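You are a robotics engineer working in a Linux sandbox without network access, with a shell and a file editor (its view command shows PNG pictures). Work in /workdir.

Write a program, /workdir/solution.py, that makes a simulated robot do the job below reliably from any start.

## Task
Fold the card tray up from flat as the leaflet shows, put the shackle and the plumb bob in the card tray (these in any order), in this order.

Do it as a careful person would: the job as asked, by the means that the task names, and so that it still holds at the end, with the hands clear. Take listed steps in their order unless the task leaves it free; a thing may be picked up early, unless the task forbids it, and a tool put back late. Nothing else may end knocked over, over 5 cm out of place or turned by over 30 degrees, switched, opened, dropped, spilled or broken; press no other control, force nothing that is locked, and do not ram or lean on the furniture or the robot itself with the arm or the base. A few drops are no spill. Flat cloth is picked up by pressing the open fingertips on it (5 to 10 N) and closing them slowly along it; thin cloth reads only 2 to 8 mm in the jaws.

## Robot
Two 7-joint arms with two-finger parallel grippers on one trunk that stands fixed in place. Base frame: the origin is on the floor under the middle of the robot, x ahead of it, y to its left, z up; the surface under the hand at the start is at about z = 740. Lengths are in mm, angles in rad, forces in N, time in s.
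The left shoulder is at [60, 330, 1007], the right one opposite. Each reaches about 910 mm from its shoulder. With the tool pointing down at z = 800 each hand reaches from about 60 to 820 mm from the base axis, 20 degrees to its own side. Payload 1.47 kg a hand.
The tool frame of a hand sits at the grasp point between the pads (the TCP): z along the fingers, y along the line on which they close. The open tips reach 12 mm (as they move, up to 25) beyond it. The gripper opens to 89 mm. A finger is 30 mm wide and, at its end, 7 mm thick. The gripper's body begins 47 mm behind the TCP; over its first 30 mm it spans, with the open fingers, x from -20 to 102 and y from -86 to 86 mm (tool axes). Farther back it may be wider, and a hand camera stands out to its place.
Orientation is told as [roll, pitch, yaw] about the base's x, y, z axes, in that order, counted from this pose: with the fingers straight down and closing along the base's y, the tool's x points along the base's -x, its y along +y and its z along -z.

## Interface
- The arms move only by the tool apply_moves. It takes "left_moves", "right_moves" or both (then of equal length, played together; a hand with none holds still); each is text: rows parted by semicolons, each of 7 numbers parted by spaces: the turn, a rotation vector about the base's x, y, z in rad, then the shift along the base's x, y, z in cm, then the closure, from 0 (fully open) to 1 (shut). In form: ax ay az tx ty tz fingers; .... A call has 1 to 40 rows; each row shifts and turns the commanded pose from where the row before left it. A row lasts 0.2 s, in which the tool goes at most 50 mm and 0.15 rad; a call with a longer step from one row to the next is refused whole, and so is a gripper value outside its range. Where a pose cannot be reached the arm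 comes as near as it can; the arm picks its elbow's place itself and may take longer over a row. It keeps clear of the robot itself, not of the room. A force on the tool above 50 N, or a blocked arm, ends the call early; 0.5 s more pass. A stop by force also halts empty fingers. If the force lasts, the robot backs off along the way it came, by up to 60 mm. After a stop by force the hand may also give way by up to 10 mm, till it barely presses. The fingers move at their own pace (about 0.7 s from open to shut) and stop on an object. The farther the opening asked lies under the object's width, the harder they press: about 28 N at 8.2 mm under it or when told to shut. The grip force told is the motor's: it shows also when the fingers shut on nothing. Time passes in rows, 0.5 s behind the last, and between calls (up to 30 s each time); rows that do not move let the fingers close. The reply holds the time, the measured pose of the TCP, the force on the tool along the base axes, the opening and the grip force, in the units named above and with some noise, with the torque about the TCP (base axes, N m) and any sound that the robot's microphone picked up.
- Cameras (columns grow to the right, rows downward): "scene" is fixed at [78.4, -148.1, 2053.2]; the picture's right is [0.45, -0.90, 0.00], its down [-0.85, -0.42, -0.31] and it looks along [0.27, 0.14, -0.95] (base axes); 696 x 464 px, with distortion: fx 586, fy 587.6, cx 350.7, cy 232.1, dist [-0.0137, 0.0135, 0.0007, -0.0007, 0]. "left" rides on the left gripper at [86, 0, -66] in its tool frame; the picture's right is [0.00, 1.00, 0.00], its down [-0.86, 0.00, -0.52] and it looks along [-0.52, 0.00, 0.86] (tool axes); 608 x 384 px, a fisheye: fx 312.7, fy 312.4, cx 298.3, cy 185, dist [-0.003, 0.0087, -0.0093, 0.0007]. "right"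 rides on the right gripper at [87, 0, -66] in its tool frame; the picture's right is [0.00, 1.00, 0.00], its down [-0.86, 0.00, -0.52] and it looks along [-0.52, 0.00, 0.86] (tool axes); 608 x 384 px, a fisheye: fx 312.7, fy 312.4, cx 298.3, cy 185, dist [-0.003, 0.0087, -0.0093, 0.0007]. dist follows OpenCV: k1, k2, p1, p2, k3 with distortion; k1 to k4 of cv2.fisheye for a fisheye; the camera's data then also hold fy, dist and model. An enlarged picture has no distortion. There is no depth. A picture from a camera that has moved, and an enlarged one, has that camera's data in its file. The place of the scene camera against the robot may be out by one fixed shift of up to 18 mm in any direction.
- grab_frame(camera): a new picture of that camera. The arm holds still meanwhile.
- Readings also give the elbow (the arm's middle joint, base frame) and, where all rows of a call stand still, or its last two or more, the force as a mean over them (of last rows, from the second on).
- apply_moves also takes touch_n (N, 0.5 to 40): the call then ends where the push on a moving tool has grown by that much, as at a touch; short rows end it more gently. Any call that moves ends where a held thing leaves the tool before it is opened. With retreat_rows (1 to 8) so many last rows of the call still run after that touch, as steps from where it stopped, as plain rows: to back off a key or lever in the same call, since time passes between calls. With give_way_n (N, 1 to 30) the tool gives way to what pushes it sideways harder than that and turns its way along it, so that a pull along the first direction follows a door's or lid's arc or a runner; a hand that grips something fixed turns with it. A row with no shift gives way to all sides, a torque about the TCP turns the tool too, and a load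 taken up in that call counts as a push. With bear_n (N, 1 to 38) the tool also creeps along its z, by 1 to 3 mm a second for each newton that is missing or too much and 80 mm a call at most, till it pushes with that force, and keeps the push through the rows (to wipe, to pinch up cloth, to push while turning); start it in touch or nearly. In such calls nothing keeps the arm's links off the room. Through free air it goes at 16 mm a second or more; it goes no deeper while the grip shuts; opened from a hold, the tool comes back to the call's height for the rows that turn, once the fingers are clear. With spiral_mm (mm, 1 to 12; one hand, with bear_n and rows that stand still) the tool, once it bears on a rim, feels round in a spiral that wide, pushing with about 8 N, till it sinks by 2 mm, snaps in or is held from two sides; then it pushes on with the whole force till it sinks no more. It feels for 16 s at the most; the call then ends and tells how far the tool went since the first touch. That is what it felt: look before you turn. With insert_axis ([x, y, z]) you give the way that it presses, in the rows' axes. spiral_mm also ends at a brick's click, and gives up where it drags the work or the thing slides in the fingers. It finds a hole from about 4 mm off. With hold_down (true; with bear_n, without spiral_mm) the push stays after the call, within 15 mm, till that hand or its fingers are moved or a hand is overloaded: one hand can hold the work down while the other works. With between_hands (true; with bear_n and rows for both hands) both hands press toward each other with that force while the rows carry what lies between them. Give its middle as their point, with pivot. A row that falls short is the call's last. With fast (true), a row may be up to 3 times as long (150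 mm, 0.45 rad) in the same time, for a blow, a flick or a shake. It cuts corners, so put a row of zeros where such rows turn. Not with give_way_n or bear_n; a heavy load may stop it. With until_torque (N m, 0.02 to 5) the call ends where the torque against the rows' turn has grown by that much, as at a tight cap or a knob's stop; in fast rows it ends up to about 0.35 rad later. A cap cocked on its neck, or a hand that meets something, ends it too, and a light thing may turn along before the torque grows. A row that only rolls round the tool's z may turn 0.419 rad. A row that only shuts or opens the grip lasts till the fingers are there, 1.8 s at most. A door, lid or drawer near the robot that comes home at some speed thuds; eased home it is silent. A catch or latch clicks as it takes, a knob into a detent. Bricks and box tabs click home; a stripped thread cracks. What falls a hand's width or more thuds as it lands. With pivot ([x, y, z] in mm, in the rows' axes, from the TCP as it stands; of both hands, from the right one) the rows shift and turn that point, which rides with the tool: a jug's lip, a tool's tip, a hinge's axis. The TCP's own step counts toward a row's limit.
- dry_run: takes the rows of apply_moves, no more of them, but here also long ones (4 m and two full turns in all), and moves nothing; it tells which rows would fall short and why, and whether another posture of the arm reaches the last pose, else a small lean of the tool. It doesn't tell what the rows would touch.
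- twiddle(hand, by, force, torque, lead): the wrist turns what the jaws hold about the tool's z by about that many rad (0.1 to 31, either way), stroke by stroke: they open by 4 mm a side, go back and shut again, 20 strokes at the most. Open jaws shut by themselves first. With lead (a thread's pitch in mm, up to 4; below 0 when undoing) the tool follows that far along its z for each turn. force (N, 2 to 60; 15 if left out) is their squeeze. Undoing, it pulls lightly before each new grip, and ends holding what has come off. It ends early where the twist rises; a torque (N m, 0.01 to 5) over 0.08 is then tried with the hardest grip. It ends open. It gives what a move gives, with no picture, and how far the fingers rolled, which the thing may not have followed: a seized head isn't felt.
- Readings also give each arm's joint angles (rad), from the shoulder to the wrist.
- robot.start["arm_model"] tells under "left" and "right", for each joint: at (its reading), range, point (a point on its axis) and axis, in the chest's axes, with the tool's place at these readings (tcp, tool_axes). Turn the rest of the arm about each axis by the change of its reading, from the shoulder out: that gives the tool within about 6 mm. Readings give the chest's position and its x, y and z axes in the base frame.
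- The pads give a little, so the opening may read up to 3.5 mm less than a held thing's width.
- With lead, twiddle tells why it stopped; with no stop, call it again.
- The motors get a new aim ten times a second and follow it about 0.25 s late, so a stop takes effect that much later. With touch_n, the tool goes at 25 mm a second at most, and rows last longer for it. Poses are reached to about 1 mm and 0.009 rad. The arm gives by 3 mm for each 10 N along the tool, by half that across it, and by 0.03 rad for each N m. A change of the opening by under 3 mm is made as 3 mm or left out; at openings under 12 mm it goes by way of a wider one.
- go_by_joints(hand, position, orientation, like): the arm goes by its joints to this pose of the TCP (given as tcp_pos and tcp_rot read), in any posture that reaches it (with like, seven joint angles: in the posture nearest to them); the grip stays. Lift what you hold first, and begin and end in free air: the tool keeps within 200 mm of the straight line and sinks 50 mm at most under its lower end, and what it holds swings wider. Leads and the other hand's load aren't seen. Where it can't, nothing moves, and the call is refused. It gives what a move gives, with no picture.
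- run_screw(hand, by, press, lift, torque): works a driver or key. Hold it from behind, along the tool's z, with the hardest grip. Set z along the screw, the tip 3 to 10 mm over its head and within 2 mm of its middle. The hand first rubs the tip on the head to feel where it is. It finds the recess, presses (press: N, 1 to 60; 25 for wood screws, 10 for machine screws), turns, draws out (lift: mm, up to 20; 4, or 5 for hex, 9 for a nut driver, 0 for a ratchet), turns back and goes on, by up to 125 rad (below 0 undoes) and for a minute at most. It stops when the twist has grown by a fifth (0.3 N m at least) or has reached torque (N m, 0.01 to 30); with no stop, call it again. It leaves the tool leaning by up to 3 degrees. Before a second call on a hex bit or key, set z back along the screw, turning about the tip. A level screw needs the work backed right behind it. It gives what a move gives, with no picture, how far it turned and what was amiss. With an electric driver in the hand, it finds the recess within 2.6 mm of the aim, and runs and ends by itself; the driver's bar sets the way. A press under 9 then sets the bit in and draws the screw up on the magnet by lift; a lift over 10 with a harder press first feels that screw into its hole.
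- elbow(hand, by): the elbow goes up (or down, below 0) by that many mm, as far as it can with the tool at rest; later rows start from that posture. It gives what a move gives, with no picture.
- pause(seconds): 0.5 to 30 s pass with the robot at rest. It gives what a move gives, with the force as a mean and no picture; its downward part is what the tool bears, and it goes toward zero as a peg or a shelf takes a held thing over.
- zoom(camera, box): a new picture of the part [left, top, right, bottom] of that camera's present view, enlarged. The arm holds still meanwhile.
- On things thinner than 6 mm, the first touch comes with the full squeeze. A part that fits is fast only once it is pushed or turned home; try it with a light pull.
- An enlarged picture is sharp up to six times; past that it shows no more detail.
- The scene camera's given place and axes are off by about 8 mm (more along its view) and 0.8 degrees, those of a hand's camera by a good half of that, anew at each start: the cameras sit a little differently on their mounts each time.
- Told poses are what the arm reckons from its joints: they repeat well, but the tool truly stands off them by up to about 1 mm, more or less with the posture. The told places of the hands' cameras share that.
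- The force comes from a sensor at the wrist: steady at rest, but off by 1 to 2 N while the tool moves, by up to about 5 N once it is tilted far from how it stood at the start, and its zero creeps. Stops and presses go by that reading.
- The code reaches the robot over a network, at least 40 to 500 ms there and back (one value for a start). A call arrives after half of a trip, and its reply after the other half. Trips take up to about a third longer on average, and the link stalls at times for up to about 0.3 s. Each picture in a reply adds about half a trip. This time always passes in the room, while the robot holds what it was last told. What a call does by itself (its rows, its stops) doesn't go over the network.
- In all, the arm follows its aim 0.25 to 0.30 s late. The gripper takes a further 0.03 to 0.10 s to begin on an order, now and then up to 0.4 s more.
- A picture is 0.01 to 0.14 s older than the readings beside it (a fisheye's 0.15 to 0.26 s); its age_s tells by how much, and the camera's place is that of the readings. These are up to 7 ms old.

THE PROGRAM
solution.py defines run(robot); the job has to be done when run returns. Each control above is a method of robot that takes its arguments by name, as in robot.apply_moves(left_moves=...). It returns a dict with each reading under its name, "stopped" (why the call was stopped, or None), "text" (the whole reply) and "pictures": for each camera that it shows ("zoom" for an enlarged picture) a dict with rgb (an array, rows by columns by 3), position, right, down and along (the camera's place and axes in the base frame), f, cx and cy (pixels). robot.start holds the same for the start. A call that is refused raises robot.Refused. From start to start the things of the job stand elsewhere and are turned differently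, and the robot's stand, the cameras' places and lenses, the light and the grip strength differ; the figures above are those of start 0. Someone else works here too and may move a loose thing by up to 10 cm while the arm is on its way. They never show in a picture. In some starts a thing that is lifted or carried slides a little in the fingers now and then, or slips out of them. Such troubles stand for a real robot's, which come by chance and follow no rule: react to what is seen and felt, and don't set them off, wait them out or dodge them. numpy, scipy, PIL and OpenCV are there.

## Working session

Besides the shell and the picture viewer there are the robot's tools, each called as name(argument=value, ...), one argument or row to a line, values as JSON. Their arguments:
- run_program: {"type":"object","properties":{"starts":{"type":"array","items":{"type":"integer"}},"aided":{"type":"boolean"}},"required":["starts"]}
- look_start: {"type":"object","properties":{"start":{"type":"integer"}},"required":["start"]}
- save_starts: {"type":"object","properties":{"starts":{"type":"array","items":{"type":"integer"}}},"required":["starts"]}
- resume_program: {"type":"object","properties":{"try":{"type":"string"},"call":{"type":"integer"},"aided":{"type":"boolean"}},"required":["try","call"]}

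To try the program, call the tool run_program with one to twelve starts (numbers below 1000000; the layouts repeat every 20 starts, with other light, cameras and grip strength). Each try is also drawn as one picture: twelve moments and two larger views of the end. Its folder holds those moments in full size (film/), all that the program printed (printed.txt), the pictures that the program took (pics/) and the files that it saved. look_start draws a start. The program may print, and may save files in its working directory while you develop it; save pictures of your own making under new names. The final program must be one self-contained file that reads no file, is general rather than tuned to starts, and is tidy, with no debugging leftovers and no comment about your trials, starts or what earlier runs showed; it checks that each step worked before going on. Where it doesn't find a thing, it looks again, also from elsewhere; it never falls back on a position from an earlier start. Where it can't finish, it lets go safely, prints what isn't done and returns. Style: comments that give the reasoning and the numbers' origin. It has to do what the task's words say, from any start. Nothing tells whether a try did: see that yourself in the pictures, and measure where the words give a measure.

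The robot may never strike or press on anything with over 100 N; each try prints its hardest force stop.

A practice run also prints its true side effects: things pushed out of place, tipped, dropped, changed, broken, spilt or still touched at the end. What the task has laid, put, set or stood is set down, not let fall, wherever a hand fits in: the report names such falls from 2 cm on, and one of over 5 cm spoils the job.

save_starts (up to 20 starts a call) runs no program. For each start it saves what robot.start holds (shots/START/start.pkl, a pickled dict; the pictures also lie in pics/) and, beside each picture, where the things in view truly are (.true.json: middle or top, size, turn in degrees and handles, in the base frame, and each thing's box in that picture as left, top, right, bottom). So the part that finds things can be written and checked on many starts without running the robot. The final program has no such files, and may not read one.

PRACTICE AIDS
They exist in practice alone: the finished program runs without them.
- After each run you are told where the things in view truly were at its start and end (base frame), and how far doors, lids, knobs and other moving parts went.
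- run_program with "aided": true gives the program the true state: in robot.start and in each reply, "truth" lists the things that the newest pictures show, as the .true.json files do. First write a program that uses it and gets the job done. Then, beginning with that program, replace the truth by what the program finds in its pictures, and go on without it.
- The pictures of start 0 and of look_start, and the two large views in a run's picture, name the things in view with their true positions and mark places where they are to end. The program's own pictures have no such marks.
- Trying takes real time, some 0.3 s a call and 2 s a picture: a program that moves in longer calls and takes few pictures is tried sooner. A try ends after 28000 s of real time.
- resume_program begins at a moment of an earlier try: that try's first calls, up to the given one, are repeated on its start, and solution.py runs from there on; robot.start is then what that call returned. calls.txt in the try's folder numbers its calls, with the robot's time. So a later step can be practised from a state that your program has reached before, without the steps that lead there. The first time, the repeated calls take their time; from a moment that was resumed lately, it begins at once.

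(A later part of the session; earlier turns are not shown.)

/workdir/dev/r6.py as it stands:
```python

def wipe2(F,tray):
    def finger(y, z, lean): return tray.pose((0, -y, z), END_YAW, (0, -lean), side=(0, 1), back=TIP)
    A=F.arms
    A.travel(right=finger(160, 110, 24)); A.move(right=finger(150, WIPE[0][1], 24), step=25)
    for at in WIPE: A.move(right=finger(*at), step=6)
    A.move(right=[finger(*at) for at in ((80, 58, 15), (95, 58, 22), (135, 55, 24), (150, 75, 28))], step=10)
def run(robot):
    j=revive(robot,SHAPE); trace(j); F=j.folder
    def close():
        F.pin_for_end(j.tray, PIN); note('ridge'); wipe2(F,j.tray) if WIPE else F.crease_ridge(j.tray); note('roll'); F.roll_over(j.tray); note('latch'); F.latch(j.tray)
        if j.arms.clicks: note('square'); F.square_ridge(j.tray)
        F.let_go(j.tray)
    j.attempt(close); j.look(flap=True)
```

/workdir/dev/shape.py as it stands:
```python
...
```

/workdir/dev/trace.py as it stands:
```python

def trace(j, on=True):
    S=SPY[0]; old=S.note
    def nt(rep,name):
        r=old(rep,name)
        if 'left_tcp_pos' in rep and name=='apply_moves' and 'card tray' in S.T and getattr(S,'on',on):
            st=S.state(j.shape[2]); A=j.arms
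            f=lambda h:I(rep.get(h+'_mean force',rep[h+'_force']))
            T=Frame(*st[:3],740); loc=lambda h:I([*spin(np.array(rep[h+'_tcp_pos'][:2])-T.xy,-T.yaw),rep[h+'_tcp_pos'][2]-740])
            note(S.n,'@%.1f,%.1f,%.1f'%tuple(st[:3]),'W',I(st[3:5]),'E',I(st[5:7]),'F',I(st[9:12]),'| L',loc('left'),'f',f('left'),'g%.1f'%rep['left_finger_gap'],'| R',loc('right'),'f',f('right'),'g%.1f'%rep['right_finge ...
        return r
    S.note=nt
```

```bash
cd /workdir && python3 dev/mkstate2.py 081_start224 "[394,151,0,89,89,88,88,88,88,44,7,39,89,91,88]" 341 380 415; cp dev/state.py dev/state224.py; ./mkd dev/state.py dev/trace.py dev/shape.py dev/r6.py
```

```text
[-2.0598321557338934, -2.0068716795563324, 3.3686484960856156, 0.6104285291092271, 0.04808434330957642, 0.45081602638854734] 242.0 [568.0052893977903, 147.68638396998165, 5.0] [511.79405584557503, -178.89186323180115, 20.03840122993449]
341 [394.  151.5  -0.4  89.   89.   88.   88.   88.   88.   43.2   8.4  39.1  89.   91.   88. ] 0.89467
380 [393.8 150.   -1.2  89.   89.   88.   88.   88.   88.   53.5  45.2  35.4  89.   91.   88. ] 0.9200649
415 [392.4 147.8  -2.5  89.   89.   88.   88.   88.   88.   53.6  50.4  59.3  89.   91.   88. ] 0.9317656
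```

resume_program(
  try="081_start224",
  call=341,
  aided=true,
)

```text
start 224: the program ran to its end; ended at 766 s after 38 calls; force stops 0; side effects: none; picture: runs/083_start224/film.png
truly, at the start (base frame, mm): card tray middle [434.0, 123.0, 741.0], turned 94.0 degrees; shackle middle [490.0, -125.0, 759.0], turned 21.0 degrees; card tray inside top [430.0, 123.0, 743.0], turned 94.0 degrees; plumb bob middle [529.0, -227.0, 761.0], turned 101.0 degrees; goods board middle [509.0, -175.0, 744.0], turned 21.0 degrees; card tray front wall middle [514.0, 129.0, 741.0], turned to -0.0 degrees (shut 90.0, open 0.0); card tray right outer wall middle [426.0, 236.0, 741.0], turned to 0.0 degrees (shut 90.0, open 0.0); card tray back wall middle [354.0, 118.0, 741.0], turned to -0.0 degrees (shut 90.0, open 0.0); card tray right front ear middle [505.0, 238.0, 741.0], turned to -0.0 degrees (shut 90.0, open 0.0); card tray right wall top middle [424.0, 263.0, 741.0], turned to -0.0 degrees (shut 90.0, open 0.0); card tray right back ear middle [347.0, 227.0, 741.0], turned to -0.0 degrees (shut 90.0, open 0.0); leaflet middle [653.0, 266.0, 873.0], turned -85.0 degrees; card tray left outer wall middle [442.0, 11.0, 741.0], turned to 0.0 degrees (shut 90.0, open 0.0); card tray right inner wall middle [422.0, 290.0, 741.0], turned to -0.0 degrees (shut 90.0, open 0.0); card tray left front ear middle [521.0, 20.0, 741.0], turned to -0.0 degrees (shut 90.0, open 0.0); card tray left inner wall middle [446.0, -43.0, 741.0], turned to -0.0 degrees (shut 90.0, open 0.0)
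truly, at the end (base frame, mm): card tray middle [395.0, 149.0, 741.0], turned -90.0 degrees; shackle middle [490.0, -125.0, 759.0], turned 21.0 degrees; card tray inside top [399.0, 149.0, 743.0], turned -90.0 degrees; plumb bob middle [529.0, -227.0, 761.0], turned 101.0 degrees; card tray right wall top middle [394.0, 63.0, 789.0], turned to 92.4 degrees (shut 90.0, open 0.0); card tray right back ear middle [426.0, 63.0, 764.0], turned to 89.5 degrees (shut 90.0, open 0.0); card tray right outer wall middle [394.0, 60.0, 766.0], turned to 89.4 degrees (shut 90.0, open 0.0); card tray right inner wall middle [394.0, 67.0, 766.0], turned to 86.7 degrees (shut 90.0, open 0.0); card tray right front ear middle [362.0, 64.0, 764.0], turned to 89.5 degrees (shut 90.0, open 0.0); card tray back wall middle [451.0, 148.0, 766.0], turned to 89.4 degrees (shut 90.0, open 0.0); card tray front wall middle [338.0, 149.0, 766.0], turned to 89.4 degrees (shut 90.0, open 0.0); card tray left wall top middle [395.0, 234.0, 789.0], turned to 90.9 degrees (shut 90.0, open 0.0); card tray left inner wall middle [395.0, 230.0, 766.0], turned to 88.2 degrees (shut 90.0, open 0.0); card tray left back ear middle [427.0, 234.0, 764.0], turned to 89.5 degrees (shut 90.0, open 0.0); card tray left outer wall middle [395.0, 237.0, 766.0], turned to 89.4 degrees (shut 90.0, open 0.0); card tray left front ear middle [363.0, 234.0, 764.0], turned to 89.5 degrees (shut 90.0, open 0.0)
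truly, parts that move: card tray front wall turns from 90 (shut) to 0 (open) degrees: -0 at the start, -0.3 to 159.8 on the way, 89.4 at the end; card tray right outer wall turns from 90 (shut) to 0 (open) degrees: 0 at the start, -0.1 to 91.2 on the way, 89.4 at the end; card tray back wall turns from 90 (shut) to 0 (open) degrees: -0 at the start, -0 to 160.1 on the way, 89.4 at the end; card tray right front ear turns from 90 (shut) to 0 (open) degrees: -0 at the start, -75.7 to 158.3 on the way, 89.5 at the end; card tray right wall top turns from 90 (shut) to 0 (open) degrees: -0 at the start, -0 to 98.2 on the way, 92.4 at the end; card tray right back ear turns from 90 (shut) to 0 (open) degrees: -0 at the start, -76.7 to 156.8 on the way, 89.5 at the end; card tray left outer wall turns from 90 (shut) to 0 (open) degrees: 0 at the start, -0.1 to 90.7 on the way, 89.4 at the end; card tray right inner wall turns from 90 (shut) to 0 (open) degrees: -0 at the start, -0 to 109.8 on the way, 86.7 at the end
```

```bash
cd /workdir && ./nt
```

```text
ridge
5 @394.0,151.0,-0.0 E 87,88 F 47,13,27 | R -1,-176,130 f -0,-0,-0 g0.0  
6 @394.0,151.0,-0.0 E 87,88 F 47,13,27 | R -1,-166,60 f -1,0,0 g0.0  
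7 @394.0,152.0,-0.0 E 104,104 F 91,77,27 | R 1,-87,76 f -3,-8,13 g0.0  
8 @394.0,152.0,-0.0 E 87,88 F 50,39,27 | R -1,-169,94 f -0,0,0 g0.0  
roll
9 @394.0,152.0,-0.0 E 87,88 F 50,39,27 | R -1,-167,88 f -1,0,0 g47.5  
10 @394.0,152.0,-0.0 E 89,89 F 89,98,56 | R -1,-78,36 f 0,2,0 g29.5  
latch
11 @394.0,152.0,-0.0 E 89,89 F 89,98,60 | R -1,-79,37 f -1,2,-0 g25.9  
12 @394.0,151.0,-0.2 E 89,89 F 89,96,63 | R -1,-79,39 f -0,5,-1 g23.2  
13 @394.0,150.0,-0.2 E 89,89 F 88,85,80 | R -1,-80,43 f 0,6,-4 g19.3  
14 @395.0,150.0,-0.2 E 89,89 F 89,76,94 | R -2,-82,47 f -0,7,-4 g15.7  
15 @395.0,150.0,-0.2 E 90,90 F 90,70,108 | R -2,-84,50 f 0,6,-5 g10.8  
16 @394.0,149.0,-0.2 E 90,90 F 90,70,110 | R -1,-84,50 f 1,9,-7 g10.4  
17 @395.0,149.0,-0.2 E 90,90 F 90,71,110 | R -2,-85,42 f -1,3,0 g9.5  
18 @395.0,149.0,-0.2 E 90,90 F 90,71,109 | R -2,-85,42 f -4,-0,7 g9.5  
19 @395.0,149.0,-0.2 E 90,90 F 90,80,100 | R -1,-85,40 f -5,-2,12 g9.5  CLICK
20 @395.0,149.0,-0.2 E 90,90 F 90,80,100 | R -1,-85,40 f -1,4,0 g9.5  
21 @395.0,149.0,-0.2 E 90,90 F 90,80,99 | R -1,-87,40 f -1,1,-0 g33.7  
22 @395.0,149.0,-0.2 E 90,90 F 90,80,99 | R -1,-87,100 f -1,0,-0 g33.7  
square
38 look @395,150,0 W89,89 E88,88 F90,71,84 | err [-0.1  0.6  0.4] W89,89 E90,90 F89,92,87 
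```

```bash
cd /workdir && cat > dev/shape.py <<'E'
SHAPE=[392.4,147.8,-2.5,89,89,88,88,88,88,54,50,59,89,91,88]; PIN=15
WIPE=((120, 28, 24), (105, 32, 24), (95, 38, 24), (91, 46, 24), (90, 53, 24), (88, 57, 24), (84, 57, 22), (81, 55, 18), (79, 52, 14), (77, 50, 10), (76, 47, 6), (76, 45, 4))
E
./mkd dev/state.py dev/trace.py dev/shape.py dev/r6.py
```

```text
(no output)
```

resume_program(
  try="081_start224",
  call=415,
  aided=true,
)

```text
start 224: the program ran to its end; ended at 916 s after 51 calls; force stops 0; side effects: none; picture: runs/084_start224/film.png
truly, at the start (base frame, mm): card tray middle [434.0, 123.0, 741.0], turned 94.0 degrees; shackle middle [490.0, -125.0, 759.0], turned 21.0 degrees; card tray inside top [430.0, 123.0, 743.0], turned 94.0 degrees; plumb bob middle [529.0, -227.0, 761.0], turned 101.0 degrees; goods board middle [509.0, -175.0, 744.0], turned 21.0 degrees; card tray front wall middle [514.0, 129.0, 741.0], turned to -0.0 degrees (shut 90.0, open 0.0); card tray right outer wall middle [426.0, 236.0, 741.0], turned to 0.0 degrees (shut 90.0, open 0.0); card tray back wall middle [354.0, 118.0, 741.0], turned to -0.0 degrees (shut 90.0, open 0.0); card tray right front ear middle [505.0, 238.0, 741.0], turned to -0.0 degrees (shut 90.0, open 0.0); card tray right wall top middle [424.0, 263.0, 741.0], turned to -0.0 degrees (shut 90.0, open 0.0); card tray right back ear middle [347.0, 227.0, 741.0], turned to -0.0 degrees (shut 90.0, open 0.0); leaflet middle [653.0, 266.0, 873.0], turned -85.0 degrees; card tray left outer wall middle [442.0, 11.0, 741.0], turned to 0.0 degrees (shut 90.0, open 0.0); card tray right inner wall middle [422.0, 290.0, 741.0], turned to -0.0 degrees (shut 90.0,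 open 0.0); card tray left front ear middle [521.0, 20.0, 741.0], turned to -0.0 degrees (shut 90.0, open 0.0); card tray left inner wall middle [446.0, -43.0, 741.0], turned to -0.0 degrees (shut 90.0, open 0.0)
truly, at the end (base frame, mm): card tray middle [392.0, 145.0, 741.0], turned -94.0 degrees; shackle middle [490.0, -125.0, 759.0], turned 21.0 degrees; card tray inside top [396.0, 145.0, 743.0], turned -94.0 degrees; plumb bob middle [529.0, -227.0, 761.0], turned 101.0 degrees; card tray right inner wall middle [386.0, 52.0, 791.0], turned to 70.6 degrees (shut 90.0, open 0.0); card tray right wall top middle [385.0, 28.0, 783.0], turned to 44.3 degrees (shut 90.0, open 0.0); card tray right back ear middle [419.0, 57.0, 765.0], turned to 87.1 degrees (shut 90.0, open 0.0); card tray right outer wall middle [386.0, 42.0, 761.0], turned to 52.4 degrees (shut 90.0, open 0.0); card tray right front ear middle [354.0, 62.0, 765.0], turned to 88.1 degrees (shut 90.0, open 0.0); card tray back wall middle [449.0, 142.0, 766.0], turned to 88.8 degrees (shut 90.0, open 0.0); card tray front wall middle [335.0, 149.0, 766.0], turned to 89.1 degrees (shut 90.0, open 0.0); card tray left wall top middle [397.0, 230.0, 789.0], turned to 90.9 degrees (shut 90.0, open 0.0); card tray left inner wall middle [397.0, 227.0, 766.0], turned to 88.3 degrees (shut 90.0, open 0.0); card tray left outer wall middle [397.0, 234.0, 766.0], turned to 89.4 degrees (shut 90.0, open 0.0); goods board middle [509.0, -175.0, 744.0], turned 21.0 degrees; leaflet middle [653.0, 266.0, 873.0], turned -85.0 degrees
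truly, parts that move: card tray front wall turns from 90 (shut) to 0 (open) degrees: -0 at the start, -0 to 89.1 on the way, 89.1 at the end; card tray right outer wall turns from 90 (shut) to 0 (open) degrees: 0 at the start, 0 to 90.8 on the way, 52.4 at the end; card tray back wall turns from 90 (shut) to 0 (open) degrees: -0 at the start, -0 to 88.8 on the way, 88.8 at the end; card tray right front ear turns from 90 (shut) to 0 (open) degrees: -0 at the start, -0 to 95.7 on the way, 88.1 at the end; card tray right wall top turns from 90 (shut) to 0 (open) degrees: -0 at the start, -0 to 83.3 on the way, 44.3 at the end; card tray right back ear turns from 90 (shut) to 0 (open) degrees: -0 at the start, -0 to 95.6 on the way, 87.1 at the end; card tray left outer wall turns from 90 (shut) to 0 (open) degrees: 0 at the start, 0 to 89.4 on the way, 89.4 at the end; card tray right inner wall turns from 90 (shut) to 0 (open) degrees: -0 at the start, -0 to 119.7 on the way, 70.6 at the end
```

```bash
cd /workdir && ./nt
```

```text
ridge
5 @393.0,147.0,-2.1 E 87,88 F 52,40,71 | R -2,-176,130 f -1,-0,-0 g0.0  
6 @393.0,147.0,-2.1 E 87,88 F 52,40,71 | R -2,-166,47 f -1,-0,0 g0.0  
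7 @393.0,147.0,-2.1 E 87,88 F 53,40,71 | R -2,-135,46 f -1,-0,-0 g0.0  
8 @393.0,147.0,-2.1 E 88,88 F 72,40,71 | R -1,-121,51 f -0,-1,0 g0.0  
9 @393.0,147.0,-2.1 E 89,89 F 87,40,71 | R -2,-110,57 f -1,-1,-0 g0.0  
10 @393.0,147.0,-2.1 E 89,89 F 87,40,70 | R -1,-107,66 f -0,-1,-0 g0.0  
11 @393.0,147.0,-2.1 E 89,89 F 86,40,70 | R -2,-106,72 f -1,-1,0 g0.0  
12 @393.0,147.0,-2.1 E 89,89 F 83,40,70 | R -2,-103,77 f -1,-1,1 g0.0  
13 @393.0,147.0,-2.1 E 89,89 F 88,40,70 | R -1,-99,77 f -0,-1,0 g0.0  
14 @393.0,147.0,-2.1 E 90,90 F 91,46,70 | R -1,-95,77 f -1,-3,2 g0.0  
15 @393.0,147.0,-2.1 E 90,90 F 91,61,70 | R -1,-92,76 f -2,-4,6 g0.0  
16 @393.0,147.0,-2.1 E 92,92 F 91,70,70 | R -1,-89,76 f -3,-7,9 g0.0  
17 @393.0,147.0,-2.1 E 95,96 F 91,81,70 | R -0,-86,76 f -3,-6,11 g0.0  
18 @393.0,147.0,-2.1 E 96,96 F 91,83,70 | R -0,-84,76 f -4,-7,13 g0.0  
19 @393.0,147.0,-2.1 E 87,88 F 52,44,70 | R -2,-167,93 f -0,0,-0 g0.0  
roll
20 @393.0,147.0,-2.1 E 87,88 F 52,44,70 | R -2,-165,87 f -1,0,0 g47.5  
21 @393.0,147.0,-2.1 E 89,89 F 89,62,96 | R -1,-77,35 f -0,-0,0 g26.8  
latch
22 @393.0,147.0,-2.8 E 89,89 F 88,61,98 | R 0,-78,37 f -1,-0,0 g25.6 stopped in row 4 (right hand): t 
23 @393.0,147.0,-2.8 E 89,89 F 88,61,98 | R -0,-78,37 f 0,-0,-0 g25.6  
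24 @393.0,147.0,-2.8 E 89,89 F 88,61,98 | R -0,-78,37 f 0,-1,-0 g25.6  
25 @393.0,147.0,-2.8 E 89,89 F 88,61,98 | R -0,-78,37 f 0,-1,-0 g25.6  
26 @393.0,147.0,-2.8 E 90,90 F 89,61,103 | R -0,-79,39 f -0,-1,-1 g19.6  
27 @393.0,147.0,-2.8 E 89,89 F 89,62,105 | R -0,-81,43 f -1,1,-1 g16.7  
28 @393.0,147.0,-2.8 E 90,90 F 90,63,111 | R 0,-84,48 f -0,2,-1 g13.1  
29 @393.0,147.0,-2.3 E 90,90 F 90,64,116 | R -0,-84,50 f -1,3,-2 g9.2  
30 @393.0,147.0,-2.8 E 90,90 F 90,64,116 | R 0,-85,51 f 0,5,-4 g9.2  
31 @393.0,147.0,-2.8 E 90,90 F 90,64,116 | R 0,-85,50 f -6,-3,16 g9.2  
32 @393.0,147.0,-2.8 E 90,90 F 90,66,113 | R 2,-85,45 f -4,-2,14 g9.2  
33 @393.0,147.0,-2.8 E 90,90 F 90,68,112 | R 2,-85,41 f -3,-2,14 g9.2  
34 @393.0,147.0,-2.8 E 90,90 F 90,69,111 | R 3,-85,39 f -2,-1,14 g9.2  
35 @393.0,147.0,-2.8 E 90,90 F 90,70,110 | R 3,-85,36 f -2,-1,14 g9.2  
36 @393.0,147.0,-2.8 E 90,90 F 90,72,109 | R 3,-86,32 f -2,-2,14 g9.2  
37 @393.0,147.0,-2.8 E 90,90 F 90,73,108 | R 4,-85,29 f -2,-2,14 g9.2  
38 @392.0,145.0,-3.8 E 90,90 F 90,72,108 | R 3,-84,36 f 1,7,-7 g10.4  
39 @392.0,145.0,-3.6 E 89,89 F 88,64,98 | R 3,-84,35 f -0,1,-0 g34.0  
40 @392.0,145.0,-3.6 E 87,88 F 52,44,71 | R 2,-85,100 f -1,0,0 g33.7  
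41 @392.0,145.0,-3.6 E 87,88 F 52,44,71 | R 2,-85,100 f -0,0,-0 g33.7  
42 @392.0,145.0,-3.6 E 87,88 F 52,44,71 | R 3,-85,119 f -0,0,-0 g33.7 stopped in row 3 (left hand): th 
43 @392.0,145.0,-3.6 E 87,88 F 52,44,71 | R 2,-86,150 f -0,0,-0 g33.7  
44 @392.0,145.0,-3.6 E 87,88 F 52,44,71 | R 2,-86,150 f -0,0,-0 g33.7  
45 @392.0,145.0,-3.6 E 87,88 F 52,44,71 | R 2,-86,150 f -1,0,-0 g88.7  
51 look @392,146,-4 W89,89 E88,88 F54,52,62 | err [ 0.  1. -0.] W89,89 E87,88 F52,44,71 
```

```bash
cd /workdir && cat mk && wc -l src/*.py && cat src/d_fold.py
```

```text
#!/bin/bash
cd /workdir; cat "$@" > solution.py; python3 -m py_compile solution.py
  290 src/a_core.py
  373 src/b_see.py
  109 src/c_plan.py
  280 src/d_fold.py
  107 src/e_load.py
  271 src/f_job.py
 1430 total


# ---------------------------------------------------------------------------------------------
# Folding
#
# A crease is springy up to about 15 degrees and keeps about 0.6 of what it is bent beyond that,
# a little more when it is held there. So each panel is bent well past its angle. One shut hand
# always pins the card to the table while the other works, and fingers push with their pads or
# shut against each other, because an open finger curls when it is pushed on its back.


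class Folder:
    """The single moves of the folding. Each begins and ends with both hands in the air."""

    def __init__(self, arms):
        self.arms = arms

    def park_left(self, tray):
        with contextlib.suppress(OutOfReach):
            self.arms.travel(left=np.r_[360., tray.xy[1] + 300, tray.z + 230, LEFT_YAW, 0, 0, 0])

    def come_over(self, hand, tray, pose, height=HIGH):
        """From the air to 60 mm over a pose, by way of a height that clears the card."""
        self.arms.travel(**{hand: [changed(pose, max(60, tray.z + height - pose[2])), changed(pose, 60)]})

    def pin(self, hand, tray, x, y, yaw, lean, gap=0., force=PIN_FORCE):
        # A leaning tip hangs lower with its corner, which is 12 mm from its middle at most.
        pose = tray.pose((x, y, CARD + 4 + 12 * sin(np.hypot(*lean))), yaw, lean, gap)
        self.come_over(hand, tray, pose)
        self.arms.move(**{hand: [changed(pose, 10), pose]}, step=25, rest=1)
        self.arms.press([hand], 12)
        self.arms.lean_on(hand, force)

    def let_go(self, tray, height=HIGH):
        self.arms.rise(HANDS, tray.z + height)
        self.park_left(tray)

    def slide(self, tray, side, way):
        """Slides the flat blank through the places of a way. Fingertips on top of it grip it hardly
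        better than the table does, so they stand on the table in two opposite notches of its outline.
        They turn with it, square in the notches, so that no corner of the card gets past them."""
        def finger(hand, place, play, z):
            sign = 1 if hand == 'left' else -1
            return Frame(*place, tray.z).pose((*(NOTCH + SHUT_HALF + play) * (side, 1) * sign, z), 90 * sign)

        arms, floor = self.arms, {}
        for hand in HANDS[::-1]:
            self.come_over(hand, tray, finger(hand, way[0], 7, 0), LOW)
        arms.move(*[finger(hand, way[0], 7, 8) for hand in HANDS], step=25, rest=1)
        for hand in HANDS:
            pose = finger(hand, way[0], 7, 0)
            touched = arms.move(**{hand: changed(pose, -4)}, step=3, touch_n=3)
            # A finger that finds no table is past its edge, and must not catch on that.
            floor[hand] = arms.aim[hand][2] - pose[2] if touched else 0.
            if floor[hand] > 1.5:
                raise Failed('a finger came down on the blank')
            arms.move(**{hand: changed(pose, floor[hand])})
        places = [way[0]] + [place for a, b in zip(way, way[1:]) for place in np.linspace(a, b, 9)[1:]]
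        arms.move(*[finger(hand, way[0], 1.2, floor[hand]) for hand in HANDS], step=3)
        arms.move(*[[finger(hand, place, 1.2, floor[hand]) for place in places] for hand in HANDS], step=10, rest=1)
        arms.move(*[finger(hand, way[-1], 5, floor[hand]) for hand in HANDS], step=4)
        self.let_go(tray, LOW)

    def bite(self, hand, pose_at, outward, force):
        """Slides a pad that rests on the table against the card's edge till it bears with that
        force. Gives how much farther in than planned that is; the pad gives about 1 mm for each N."""
        idle, extra = self.arms.force(hand)[:2], 0.
        for _ in range(5):
            self.arms.move(**{hand: pose_at(extra)}, step=4, rest=3)
            lack = force - (self.arms.force(hand)[:2] - idle) @ outward
            if abs(lack) < 1:
                break
            extra += np.clip(0.9 * lack, -2, 3)
        if lack > force / 2:
            raise Failed('the pad did not meet the edge of the card')
        return extra

    def crease_near_wall(self, tray, harder):
        """No finger gets under flat card. So the right hand pins the near wall, and the left pad
        presses on the blank's far edge and swings the whole blank up by friction. The near wall
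        then stands about 20 degrees off the table."""
        def pad(x, z, lean=8):
            return tray.pose((x, 0, z), LEFT_YAW, (lean, 0), 44, side=(1, 0))

        def swung(angle, squeeze):
            radius = 2 * WALL_HINGE + WALL - 0.5 - squeeze
            return pad(radius * cos(angle) - WALL_HINGE, floor + radius * sin(angle), 8 + 0.3 * angle)

        arms = self.arms
        self.pin('right', tray, -80, 0, WALL_YAW, (-15, 0))
        self.come_over('left', tray, pad(113, 7))
        arms.move(left=pad(113, 7), step=25, rest=1)
        floor = 7 - arms.feel_table('left', pad(113, 7)) - 0.3
        extra = self.bite('left', lambda more: swung(0, 5 + more), spin((1, 0), tray.yaw), 5 + harder)
        arms.move(left=[swung(angle, by + extra) for angle, by in ((3, 6), (8, 9), (15, 10))], step=6)
        arms.move(left=[swung(angle, by + extra) for angle, by in ((25, 10), (35, 9), (45, 8), (55, 7), (66, 7))],
                  step=12, rest=3)
        arms.move(left=[swung(*at) for at in ((50, 8), (35, 6), (20, 4), (10, 0), (8, -12))], step=15)
        self.let_go(tray)

    def crease_far_wall(self, tray):
        """The left hand pins the far wall, and the right pad goes under the raised near wall and
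        swings the blank up the other way."""
        def pad(x, z):
            return tray.pose((x, 0, z), WALL_YAW, (-20, 0), 44, side=(-1, 0))

        def swung(angle, squeeze):
            # The near wall's edge leads the floor by 8 degrees and rests 15 mm up the pad.
            radius = 156 - squeeze
            return pad(WALL_HINGE - radius * cos(angle + 8) + 15 * sin(20),
                       CARD / 2 + radius * sin(angle + 8) - 15 * cos(20))

        self.come_over('right', tray, pad(-114, 8))
        self.pin('left', tray, 82, 0, LEFT_YAW, (24, 12))
        self.arms.move(right=pad(-114, 8), step=25, rest=1)
        self.arms.move(right=[swung(*at) for at in ((0, 3), (5, 4), (15, 5), (25, 5))], step=6)
        self.arms.move(right=[swung(angle, 5) for angle in (35, 45, 55, 62)], step=12, rest=3)
        self.arms.move(right=[swung(*at) for at in ((50, 8), (35, 6), (20, 4), (10, 0), (8, -12))], step=15)
        self.let_go(tray)

    def raise_wall(self, tray, side):
        """A shut finger turns a creased long wall over onto the floor (160 degrees) and bears on
        it; it then springs back to about upright. The finger's back slopes by 23 degrees, so
        that lean sets it plumb. Each hand also leans to its own side to keep off the other arm."""
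        worker, yaw, lean = ('left', LEFT_YAW, (23, 22)) if side == FAR else ('right', WALL_YAW, (-27, -14))

        def finger(x, z):
            return tray.pose((side * x, 0, z), yaw, lean, side=(-side, 0), back=TIP)

        def turned(angle):
            if angle <= 85:       # the finger's back pushes the wall's edge
                return finger(WALL_HINGE - 3.5 + WALL * cos(angle), max(13, WALL * sin(angle) - 12))
            # Past upright the tip rides on the wall's outer face, 38 mm from the hinge.
            return finger(WALL_HINGE + 38 * cos(angle) + 1.5 * sin(angle), 4.5 + 38 * sin(angle) - 1.5 * cos(angle))

        if side == FAR:
            self.pin('right', tray, -14, -5, WALL_YAW, (-24, 0))
            self.come_over(worker, tray, finger(114, 13))
        else:
            self.come_over(worker, tray, finger(114, 13))
            self.pin('left', tray, 14, 5, LEFT_YAW, (10, 22))
        self.arms.move(**{worker: finger(114, 13)}, step=25)
        self.arms.move(**{worker: [turned(angle) for angle in (25, 40, 55, 70, 85, 100, 115, 130, 145, 150)]},
                       step=8, rest=5)
        self.arms.move(**{worker: self.arms.aim[worker]}, rest=75, bear_n=20)      # for 15 s
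        self.arms.move(**{worker: [turned(140), turned(120), finger(56, 42), finger(75, 48), finger(80, 90)]}, step=10)
        self.let_go(tray)

    def pin_for_end(self, tray, force=30.):
        """The left hand pins the floor with two spread fingers, so that the tray can't turn."""
        self.pin('left', tray, 0, 44, LEFT_YAW, (0, 12), 44, force)

    def turn_ear_in(self, tray, side, top):
        """A shut finger sweeps an ear of the right end round to `top` degrees, from where it
        springs back to about square. It pushes low, 31 mm from the hinge, or the wall would tip."""
        def turned(angle, z=12):
            off = CARD / 2 + TIP * abs(sin(angle)) + 15 * abs(cos(angle))    # the tip is 30 mm wide
            point = (side * (WALL_HINGE - 31 * sin(angle) + off * cos(angle)),
                     -(EAR_HINGE + 31 * cos(angle) + off * sin(angle)), z)
            # A lean toward the robot as well would stretch the wrist out straight.
            return tray.pose(point, END_YAW, (max(0, 7 * side * cos(angle)), -22))

        entry = tray.pose((side * 116, -114, 12), END_YAW, (0, -22))    # clear of an ear that stands out
        self.come_over('right', tray, entry, LOW)
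        self.arms.move(right=entry, step=25)
        self.arms.move(right=[turned(angle) for angle in np.linspace(0, top, 12)], step=10, rest=10)
        self.arms.move(right=[turned(angle) for angle in np.linspace(top, 80, 7)] + [turned(80, 80)], step=15)

    def raise_flap(self, tray, harder):
        """A pad curls the flat flap's end up by friction, goes under it, and stands the flap up."""
        def pad(y, z, lean):
            return tray.pose((0, -y, z), END_YAW, (0, -lean), 44, side=(0, -1))

        def curled(angle, squeeze):
            radius = 50.5 - squeeze
            return pad(BLANK_END - 50.5 + radius * cos(angle), floor + radius * sin(angle), 8)

        self.come_over('right', tray, pad(200, 9, 8))
        self.arms.move(right=pad(200, 9, 8), step=25, rest=1)
        floor = 9 - self.arms.feel_table('right', pad(200, 9, 8), 14) - 0.3
        extra = self.bite('right', lambda more: curled(0, 3.5 + more), spin((0, -1), tray.yaw), 4.5 + harder)
        for angle, by in ((6, 4.5), (15, 6), (30, 7), (45, 7), (58, 7)):
            self.arms.move(right=curled(angle, by + extra), step=4)
        self.arms.move(right=[curled(45, 5), curled(30, 2), curled(20, -8), pad(198, 4, 20)], step=8)
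        over = ((183, 4), (177, 14), (167, 28), (152, 44), (130, 62), (105, 77), (85, 84), (68, 83), (55, 74), (47, 58))
        self.arms.move(right=[pad(y, z, 20) for y, z in over], step=8, rest=2)
        back = ((55, 76), (70, 88), (100, 92), (130, 88), (160, 85), (165, 115))
        self.arms.move(right=[pad(y, z, 20) for y, z in back], step=15)

    def crease_ridge(self, tray):
        """Shut fingers hold the outer wall up and wipe the narrow ridge panel over. Left to itself
        the next crease would take all of the bend, and the tabs would hang over their slots."""
        def finger(y, z, lean):
            return tray.pose((0, -y, z), END_YAW, (0, -lean), side=(0, 1), back=TIP)

        self.arms.travel(right=finger(160, 110, 24))
        self.arms.move(right=finger(150, 40, 24), step=25)
        wipe = ((120, 40, 24), (100, 44, 24), (92, 52, 24), (88, 57, 24), (84, 57, 22), (81, 55, 18),
                (79, 52, 14), (77, 50, 10), (76, 47, 6), (76, 45, 4))
        self.arms.move(right=[finger(*at) for at in wipe], step=6, rest=4)
        back = ((80, 58, 15), (95, 58, 22), (135, 55, 24), (150, 75, 28))
        self.arms.move(right=[finger(*at) for at in back], step=10)

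    @staticmethod
    def astride(tray, y, z, lean, gap):
        """The right hand astride the right end wall, its outer pad at y."""
        return tray.pose((0, -y, z), END_YAW, (0, -lean), gap, side=(0, -1))

    def roll_over(self, tray):
        """The hand comes in low and leaning. Its upper finger turns the inner wall over, however far
        that is bent already, while the lower one follows the outer wall up; then the hand rights itself."""
        self.arms.move(right=self.astride(tray, 175, 55, 30, 48), rest=2)
        over = ((150, 38, 30, 48), (100, 38, 30, 48), (95, 38, 26, 48), (94, 37, 16, 46), (93, 33, 8, 42),
                (92, 27, 4, 35), (91, 10, 0, 28))
        self.arms.move(right=[self.astride(tray, *at) for at in over], step=5, rest=1)

    def straddle(self, tray):
        """From the air to where roll_over ends, for an end wall that stays folded by itself."""
        self.come_over('right', tray, self.astride(tray, 96, 10, 0, 34))
        self.arms.move(right=[self.astride(tray, *at) for at in ((96, 24, 0, 34), (93, 10, 0, 28))], step=8, rest=1)

    def latch(self, tray):
        """The hand rises as it shuts, so the pad lifts the tabs over the floor instead of wedging
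        them. Sinking again with a light grip it draws them into the slots, where they click."""
        arms, before = self.arms, self.arms.clicks
        with self.on_wall():
            for y, z, gap in ((91, 11, 25), (91, 14, 21), (91, 18, 17), (91, 22, 13), (90.5, 26, 9), (90.5, 27, 5.5)):
                arms.move(right=self.astride(tray, y, z, 0, gap), step=1.5, rest=2)
            for z in (16, 12, 8, 5, 2, -1, -4):       # the last of these only bend the arm
                arms.move(right=self.astride(tray, 90.5, z, 0, 5.5), step=2, rest=2)
                if arms.clicks > before or arms.force('right')[2] > 28:
                    break
            arms.move(right=self.astride(tray, 90.5, 14, 0, 5.5), step=4)

    def square_ridge(self, tray):
        """The tabs click with the ridge still 10 degrees up; shut fingers press it level."""
        pose = tray.pose((0, -END_HINGE + 4.5, 58), END_YAW)
        self.arms.move(right=changed(pose, 15), rest=4)
        self.arms.move(right=pose, step=8, rest=1)
        for force in (10, 17, 24):
            self.arms.press(['right'], force)

    def carry(self, tray, grip, place):
        """Lifts the tray a little by the wall that the right hand is astride of, and sets it down
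        at the place. The creases are far stiffer than the card is heavy."""
        arms = self.arms
        held_at = spin(grip[:2] - tray.xy, -tray.yaw)
        way = np.linspace(np.r_[tray.xy, tray.yaw], place, 25)
        poses = [np.r_[at[:2] + spin(held_at, at[2]), grip[2] + 10, grip[3] + at[2] - tray.yaw, grip[4:]] for at in way]
        with self.on_wall():
            arms.move(right=grip, step=2, rest=4)
            if not 1 < arms.gap('right') < 14:
                raise Failed('the fingers did not close on the wall')
            arms.move(right=poses[0], step=5)
            arms.move(right=poses, rest=2)
            arms.move(right=changed(poses[-1], -10), step=3, touch_n=5)

    def shift(self, tray, place):
        """Moves the tray by its far wall, which is the first to stand."""
        grip = tray.pose((WALL_HINGE, 0, 18), WALL_YAW, gap=40)
        self.come_over('right', tray, grip)
        self.arms.move(right=grip, step=10)
        self.carry(tray, changed(grip, gap=0), place)

    def turn_round(self, tray, place):
        """Sets the tray down at the place with its finished right end to the left."""
        self.straddle(tray)
        self.arms.move(right=self.astride(tray, 90.5, 12, 0, 16), step=2, rest=2)
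        self.carry(tray, self.astride(tray, 88, 12, 0, 5), place + (0, 0, 180))

    @contextlib.contextmanager
    def on_wall(self):
        """Whatever happens while the right hand grips a wall, it opens before it rises."""
        try:
            yield
        finally:
            self.arms.move(right=changed(self.arms.aim['right'], gap=34), rest=3)
            self.arms.rise(['right'], TABLE_Z + LOW)
```

```bash
cd /workdir && cat src/a_core.py
```

```text
"""Fold the card tray up from flat, then put the shackle and the plumb bob into it.

Lengths are in mm, angles in degrees. A hand's pose is the vector
[x, y, z, yaw, lean_x, lean_y, gap]: the TCP, the turn about the fingers' axis, how far the
gripper's body leans toward +x and +y, and the opening.
"""
import collections
import contextlib
import functools
import itertools
import re

import cv2
import numpy as np
from scipy.spatial.transform import Rotation

HANDS = ('left', 'right')
TABLE_Z = 740.                    # from the robot's description, like the next three
CAMERA = np.array([87., 0., -66.])    # the hand's camera in the tool's frame
OPEN = 88.8                       # the widest opening
TIP = 7.0                         # thickness of a fingertip
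PIN_FORCE = 25.                   # its friction holds the 10 N that the card is creased with
FINGERS_DOWN = np.diag([-1., 1., -1.])
LEFT_SHOULDER, RIGHT_SHOULDER = np.array([60., 330.]), np.array([60., -330.])
REACH = 725.                      # from a shoulder to a wrist over the table, seen from above
ELBOW_Y = 315.                    # a wall may stand right beside a shoulder, so the elbows stay inside

# The hands' usual yaws; each wrist can turn about 150 degrees to either side of them.
LEFT_YAW = 270.                   # left hand, closing across the tray, camera out to the left
WALL_YAW = -90.                   # right hand, closing across the tray
END_YAW = -180.                   # right hand, closing along the tray, camera on the far side

# The blank, measured in top views of it. Tray frame: x across (away from the robot), y along
# (to the left), z up from the table. The hinges lie in the middle of the card's thickness.
CARD = 3.1
WALL_HINGE, WALL = 56.5, 48.0     # long walls
EAR_HINGE = 85.0
END_HINGE, OUTER, RIDGE, INNER = 89.0, 47.2, 7.0, 47.3    # the three panels of an end flap
BLANK_END = END_HINGE + OUTER + RIDGE + INNER
HIGH = 150.                       # TCP height that clears a standing end flap (105 mm)
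LOW = 100.                        # and one that clears the walls (52 mm)
BOARD_HALF, BOARD_THICK = np.array([60., 110.]), 9.0


class Failed(Exception):
    """A step did not come out as planned."""


class OutOfReach(Failed):
    """An arm came only as near to a pose as it could."""


def cos(angle):
    return np.cos(np.radians(angle))


def sin(angle):
    return np.sin(np.radians(angle))


def wrap(angle, period=360.):
    return (angle + period / 2) % period - period / 2


def spin(points, angle):
    """Points (..., 2) turned about the origin; the angle broadcasts over the leading axes."""
    points = np.asarray(points, float)
    x, y = points[..., 0], points[..., 1]
    return np.stack([x * cos(angle) - y * sin(angle), x * sin(angle) + y * cos(angle)], -1)


def tool_axes(yaw, lean_x=0., lean_y=0.):
    lean = Rotation.from_rotvec(np.radians([-lean_y, lean_x, 0.]))
    return (lean * Rotation.from_rotvec([0., 0., np.radians(yaw)])).as_matrix() @ FINGERS_DOWN


def finger_reach(gap):
    """How far the tips stand beyond the TCP: they swing on links of 55 mm."""
    return np.sqrt(55. ** 2 - (gap / 2 - 9.) ** 2) - 29.5


def changed(pose, up=0., gap=None):
    """The same pose, higher or with another opening."""
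    return np.r_[pose[:2], pose[2] + up, pose[3:6], pose[6] if gap is None else gap]


class Frame:
    """A frame that lies on the table."""

    def __init__(self, x, y, yaw, z):
        self.xy, self.yaw, self.z = np.array([x, y], float), float(yaw), float(z)

    def to_base(self, points):
        points = np.asarray(points, float)
        return np.concatenate([self.xy + spin(points, self.yaw), self.z + points[..., 2:]], -1)

    def pose(self, point, yaw, lean=(0, 0), gap=0., side=None, back=0.):
        """The pose that has the middle between the fingertips at the point. With side, the point
        is the pad's lower edge of the finger that lies that way, or `back` mm behind that pad."""
        lean = spin(lean, self.yaw)
        axes = tool_axes(yaw + self.yaw, *lean)
        offset = 0.
        if side is not None:
            offset = np.sign(axes[:2, 1] @ spin(side, self.yaw)) * (gap / 2 + back)
        tcp = self.to_base(point) - axes @ [0., offset, finger_reach(gap)]
        return np.r_[tcp, yaw + self.yaw, lean, gap]


class Linkage:
    """An arm's joints, as robot.start describes them."""

    def __init__(self, start, hand):
        model, chest = start['arm_model'][hand], np.array(start['chest axes'])
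        self.readings = np.array(model['at'])
        self.points = np.array(model['point'] + [model['tcp']]) @ chest + start['chest position']
        self.directions = np.array(model['axis'] + model['tool_axes']) @ chest

    def place(self, joints):
        """The points on the seven axes and the TCP; the directions of these axes and the tool's."""
        points, directions = self.points.copy(), self.directions.copy()
        for i, change in enumerate(joints - self.readings):
            turn = Rotation.from_rotvec(directions[i] * change)
            points[i:] = points[i] + turn.apply(points[i:] - points[i])
            directions[i:] = turn.apply(directions[i:])
        return points, directions

    def posture(self, pose, joints):
        """Joint angles near the given ones that reach the pose with the elbow inside the shoulders."""
        for _ in range(60):
            points, directions = self.place(joints)
            axes, elbow = directions[:7], points[3]
            turn = Rotation.from_matrix(tool_axes(*pose[3:6]) @ directions[7:]).as_rotvec()
            inward = np.clip(elbow[1], -ELBOW_Y, ELBOW_Y) - elbow[1]
            error = np.r_[(pose[:3] - points[7]) / 300, turn, inward / 300]
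            rates = np.c_[np.cross(axes, points[7] - points[:7]) / 300, axes,
                          np.cross(axes, elbow - points[:7])[:, 1] * (np.arange(7) < 3) * (inward != 0) / 300]
            change = np.linalg.solve(rates @ rates.T + 1e-3 * np.eye(7), rates @ error)
            joints = joints + change * min(1, 0.2 / max(np.abs(change).max(), 1e-9))
        return joints


class Arms:
    """Moves the hands through poses and keeps track of where they are told to be."""

    def __init__(self, robot):
        self.robot = robot
        self.reading = robot.start
        self.linkages = {hand: Linkage(robot.start, hand) for hand in HANDS}
        self.aim = {hand: np.r_[np.zeros(6), OPEN] for hand in HANDS}
        self.clicks = 0
        self.carrying = False
        self.leaning = None       # the hand that pins the card
        self.pin_force = 0.
        self.take_measured(HANDS)

    def gap(self, hand):
        return self.reading[hand + '_finger_gap']

    def force(self, hand):
        """The mean over the rows at rest is the steadier reading, but a stop leaves it out of date."""
        steady = hand + '_mean force' in self.reading and not self.reading['stopped']
        return np.array(self.reading[hand + ('_mean force' if steady else '_force')])

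    def take_measured(self, hands):
        for hand in hands:
            axes = Rotation.from_euler('xyz', self.reading[hand + '_tcp_rot']).as_matrix()
            up = axes[:, 2]
            lean = up[:2] * np.degrees(np.arctan2(np.hypot(*up[:2]), up[2])) / max(np.hypot(*up[:2]), 1e-9)
            twist = (tool_axes(0., *lean) @ FINGERS_DOWN).T @ axes
            yaw, before = np.degrees(np.arctan2(twist[1, 0], twist[0, 0])), self.aim[hand]
            self.aim[hand] = np.r_[self.reading[hand + '_tcp_pos'], before[3] + wrap(yaw - before[3]), lean, before[6]]

    def fly(self, hand, pose):
        """Goes by the joints to a pose high over the table. Rows let the elbow drift outward on long
        ways, and an arm may begin with its wrist wound to the other end; this sets the elbow up and
        inward, and the wrist where its range fits the job."""
        now = self.aim[hand]
        if now[2] < TABLE_Z + HIGH - 5 or now[6] != pose[6]:
            with contextlib.suppress(OutOfReach):
                self.move(**{hand: changed(now, max(0, TABLE_Z + HIGH - now[2]), pose[6])}, rest=1)
        shoulder, sign = (LEFT_SHOULDER, -1) if hand == 'left' else (RIGHT_SHOULDER, 1)
        bearing = np.arctan2(*(pose[:2] - shoulder)[::-1])
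        plain = np.array([sign * bearing, 0., 0., 2., 0., 1.2, sign * (bearing - np.radians(pose[3])) - np.pi])
        orientation = Rotation.from_matrix(tool_axes(*pose[3:6]) @ FINGERS_DOWN).as_euler('xyz')
        try:
            stopped = self.robot.go_by_joints(hand=hand, position=pose[:3].tolist(), orientation=orientation.tolist(),
                                              like=self.linkages[hand].posture(pose, plain).tolist())['stopped']
        except self.robot.Refused:
            return self.travel(**{hand: pose})
        self.reading = self.robot.pause(seconds=0.5)      # a picture is up to 0.26 s older than its readings
        self.aim[hand] = pose
        self.take_measured([hand])
        if stopped:
            raise Failed(stopped)

    def _rows(self, paths, step, rest):
        """Cuts the paths into rows. Gives each hand's poses and the leg that each row is part of."""
        now = {hand: self.aim[hand] for hand in paths}
        poses, legs = {hand: [] for hand in paths}, []
        for leg in range(max(len(path) for path in paths.values())):
            goal = {hand: path[min(leg, len(path) - 1)] for hand, path in paths.items()}
            # A row may turn 0.15 rad; 7.5 degrees stay below that.
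            count = max(max(np.linalg.norm(goal[h][:3] - now[h][:3]) / step,
                            np.linalg.norm(goal[h][3:6] - now[h][3:6]) / 7.5) for h in paths)
            count = max(1, int(np.ceil(count)))
            for hand in paths:
                poses[hand] += [changed(now[hand] + (goal[hand] - now[hand]) * (i + 1) / count, gap=goal[hand][6])
                                for i in range(count)]
            legs += [leg] * count
            now = goal
        return {hand: poses[hand] + [now[hand]] * rest for hand in paths}, legs + legs[-1:] * rest

    def _text(self, hand, poses):
        rows = []
        for a, b in zip([self.aim[hand]] + poses, poses):
            turn = Rotation.from_matrix(tool_axes(*b[3:6]) @ tool_axes(*a[3:6]).T).as_rotvec()
            row = np.r_[turn, (b[:3] - a[:3]) / 10, np.clip(1 - b[6] / OPEN, 0, 1)]
            rows.append(' '.join('%.5f' % value for value in row))
        return ';'.join(rows)

    def move(self, left=None, right=None, step=40., rest=0, **options):
        """Takes the hands through their poses together, by `step` mm a row at most, and then
        keeps still for `rest` rows. Gives True where touch_n ended the move."""
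        paths = {hand: np.atleast_2d(path) for hand, path in zip(HANDS, (left, right)) if path is not None}
        if self.leaning in paths:
            self.leaning = None
        poses, legs = self._rows(paths, step, rest)
        for first in range(0, len(legs), 40):
            part = {hand: poses[hand][first:first + 40] for hand in paths}
            reply = self.robot.apply_moves(**{h + '_moves': self._text(h, part[h]) for h in paths}, **options)
            self.reading = reply
            self.clicks += sum(line.count('click') for line in reply['text'].split('\n') if 'heard' in line)
            for hand in paths:
                self.aim[hand] = part[hand][-1]
            stopped, short = reply['stopped'], re.search(r'.*out of reach.*', reply['text'])
            if stopped or short or 'bear_n' in options:
                self.take_measured(HANDS if stopped else paths)
            if short:
                raise OutOfReach(short.group(0))
            if not stopped:
                continue
            touched = 'as much as was asked' in stopped
            # Card that slides off an open finger counts as a lost load, which is no harm.
            if not touched and ('held thing' not in stopped or self.carrying):
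                self.carrying &= 'held thing' not in stopped
                raise Failed(stopped)
            if self.leaning:      # a stop sets both hands' aims to where they are
                self.lean_on(self.leaning, self.pin_force)
            if touched:
                return True
            leg = legs[min(first + int(re.search(r'row (\d+)', stopped).group(1)), len(legs)) - 1]
            return self.move(**{hand: path[min(leg, len(path) - 1):] for hand, path in paths.items()},
                             step=step, rest=rest, **options)
        return False

    def travel(self, left=None, right=None):
        """A move that ends in free air, where the measured pose is the one to go on from."""
        self.move(left, right, rest=2)
        self.take_measured([hand for hand, path in zip(HANDS, (left, right)) if path is not None])

    def press(self, hands, force, rest=2):
        """The hands sink straight down till each bears with that force."""
        self.move(**{hand: self.aim[hand] for hand in hands}, rest=rest, bear_n=force, insert_axis=[0, 0, -1])

    def lean_on(self, hand, force):
        """A hand that touches the card bears down on it and stays so. Its aim is left under the
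        surface and the arm's own give (0.3 mm for each N) makes the force, which is steadier than
        a controlled push. The arm also bends sideways; that push is taken off the card."""
        self.leaning = None
        for _ in range(5):
            lack = np.array([0, 0, force]) - self.force(hand)
            if np.abs(lack).max() < 3.5:
                break
            self.move(**{hand: self.aim[hand] - np.r_[lack * (0.4, 0.4, 0.33), 0, 0, 0, 0]}, step=3, rest=3)
        self.leaning, self.pin_force = hand, force

    def rise(self, hands, z):
        """Straight up, gently at first, till the TCPs are at height z or as high as they reach."""
        if self.leaning in hands:     # first the arm unbends, or the finger would drag the card
            hand = self.leaning
            self.move(**{hand: np.r_[self.reading[hand + '_tcp_pos'], self.aim[hand][3:]]}, step=4)
        with contextlib.suppress(OutOfReach):
            self.travel(**{hand: [changed(self.aim[hand], up) for up in (8, 16, max(16, z - self.aim[hand][2]))]
                           for hand in hands})

    def feel_table(self, hand, pose, depth=12.):
        """Lowers a hand from its pose till it touches; gives how far it sank."""
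        if not self.move(**{hand: changed(pose, -depth)}, step=3, touch_n=3):
            raise Failed('the finger did not meet the table')
        return pose[2] - self.aim[hand][2]
```

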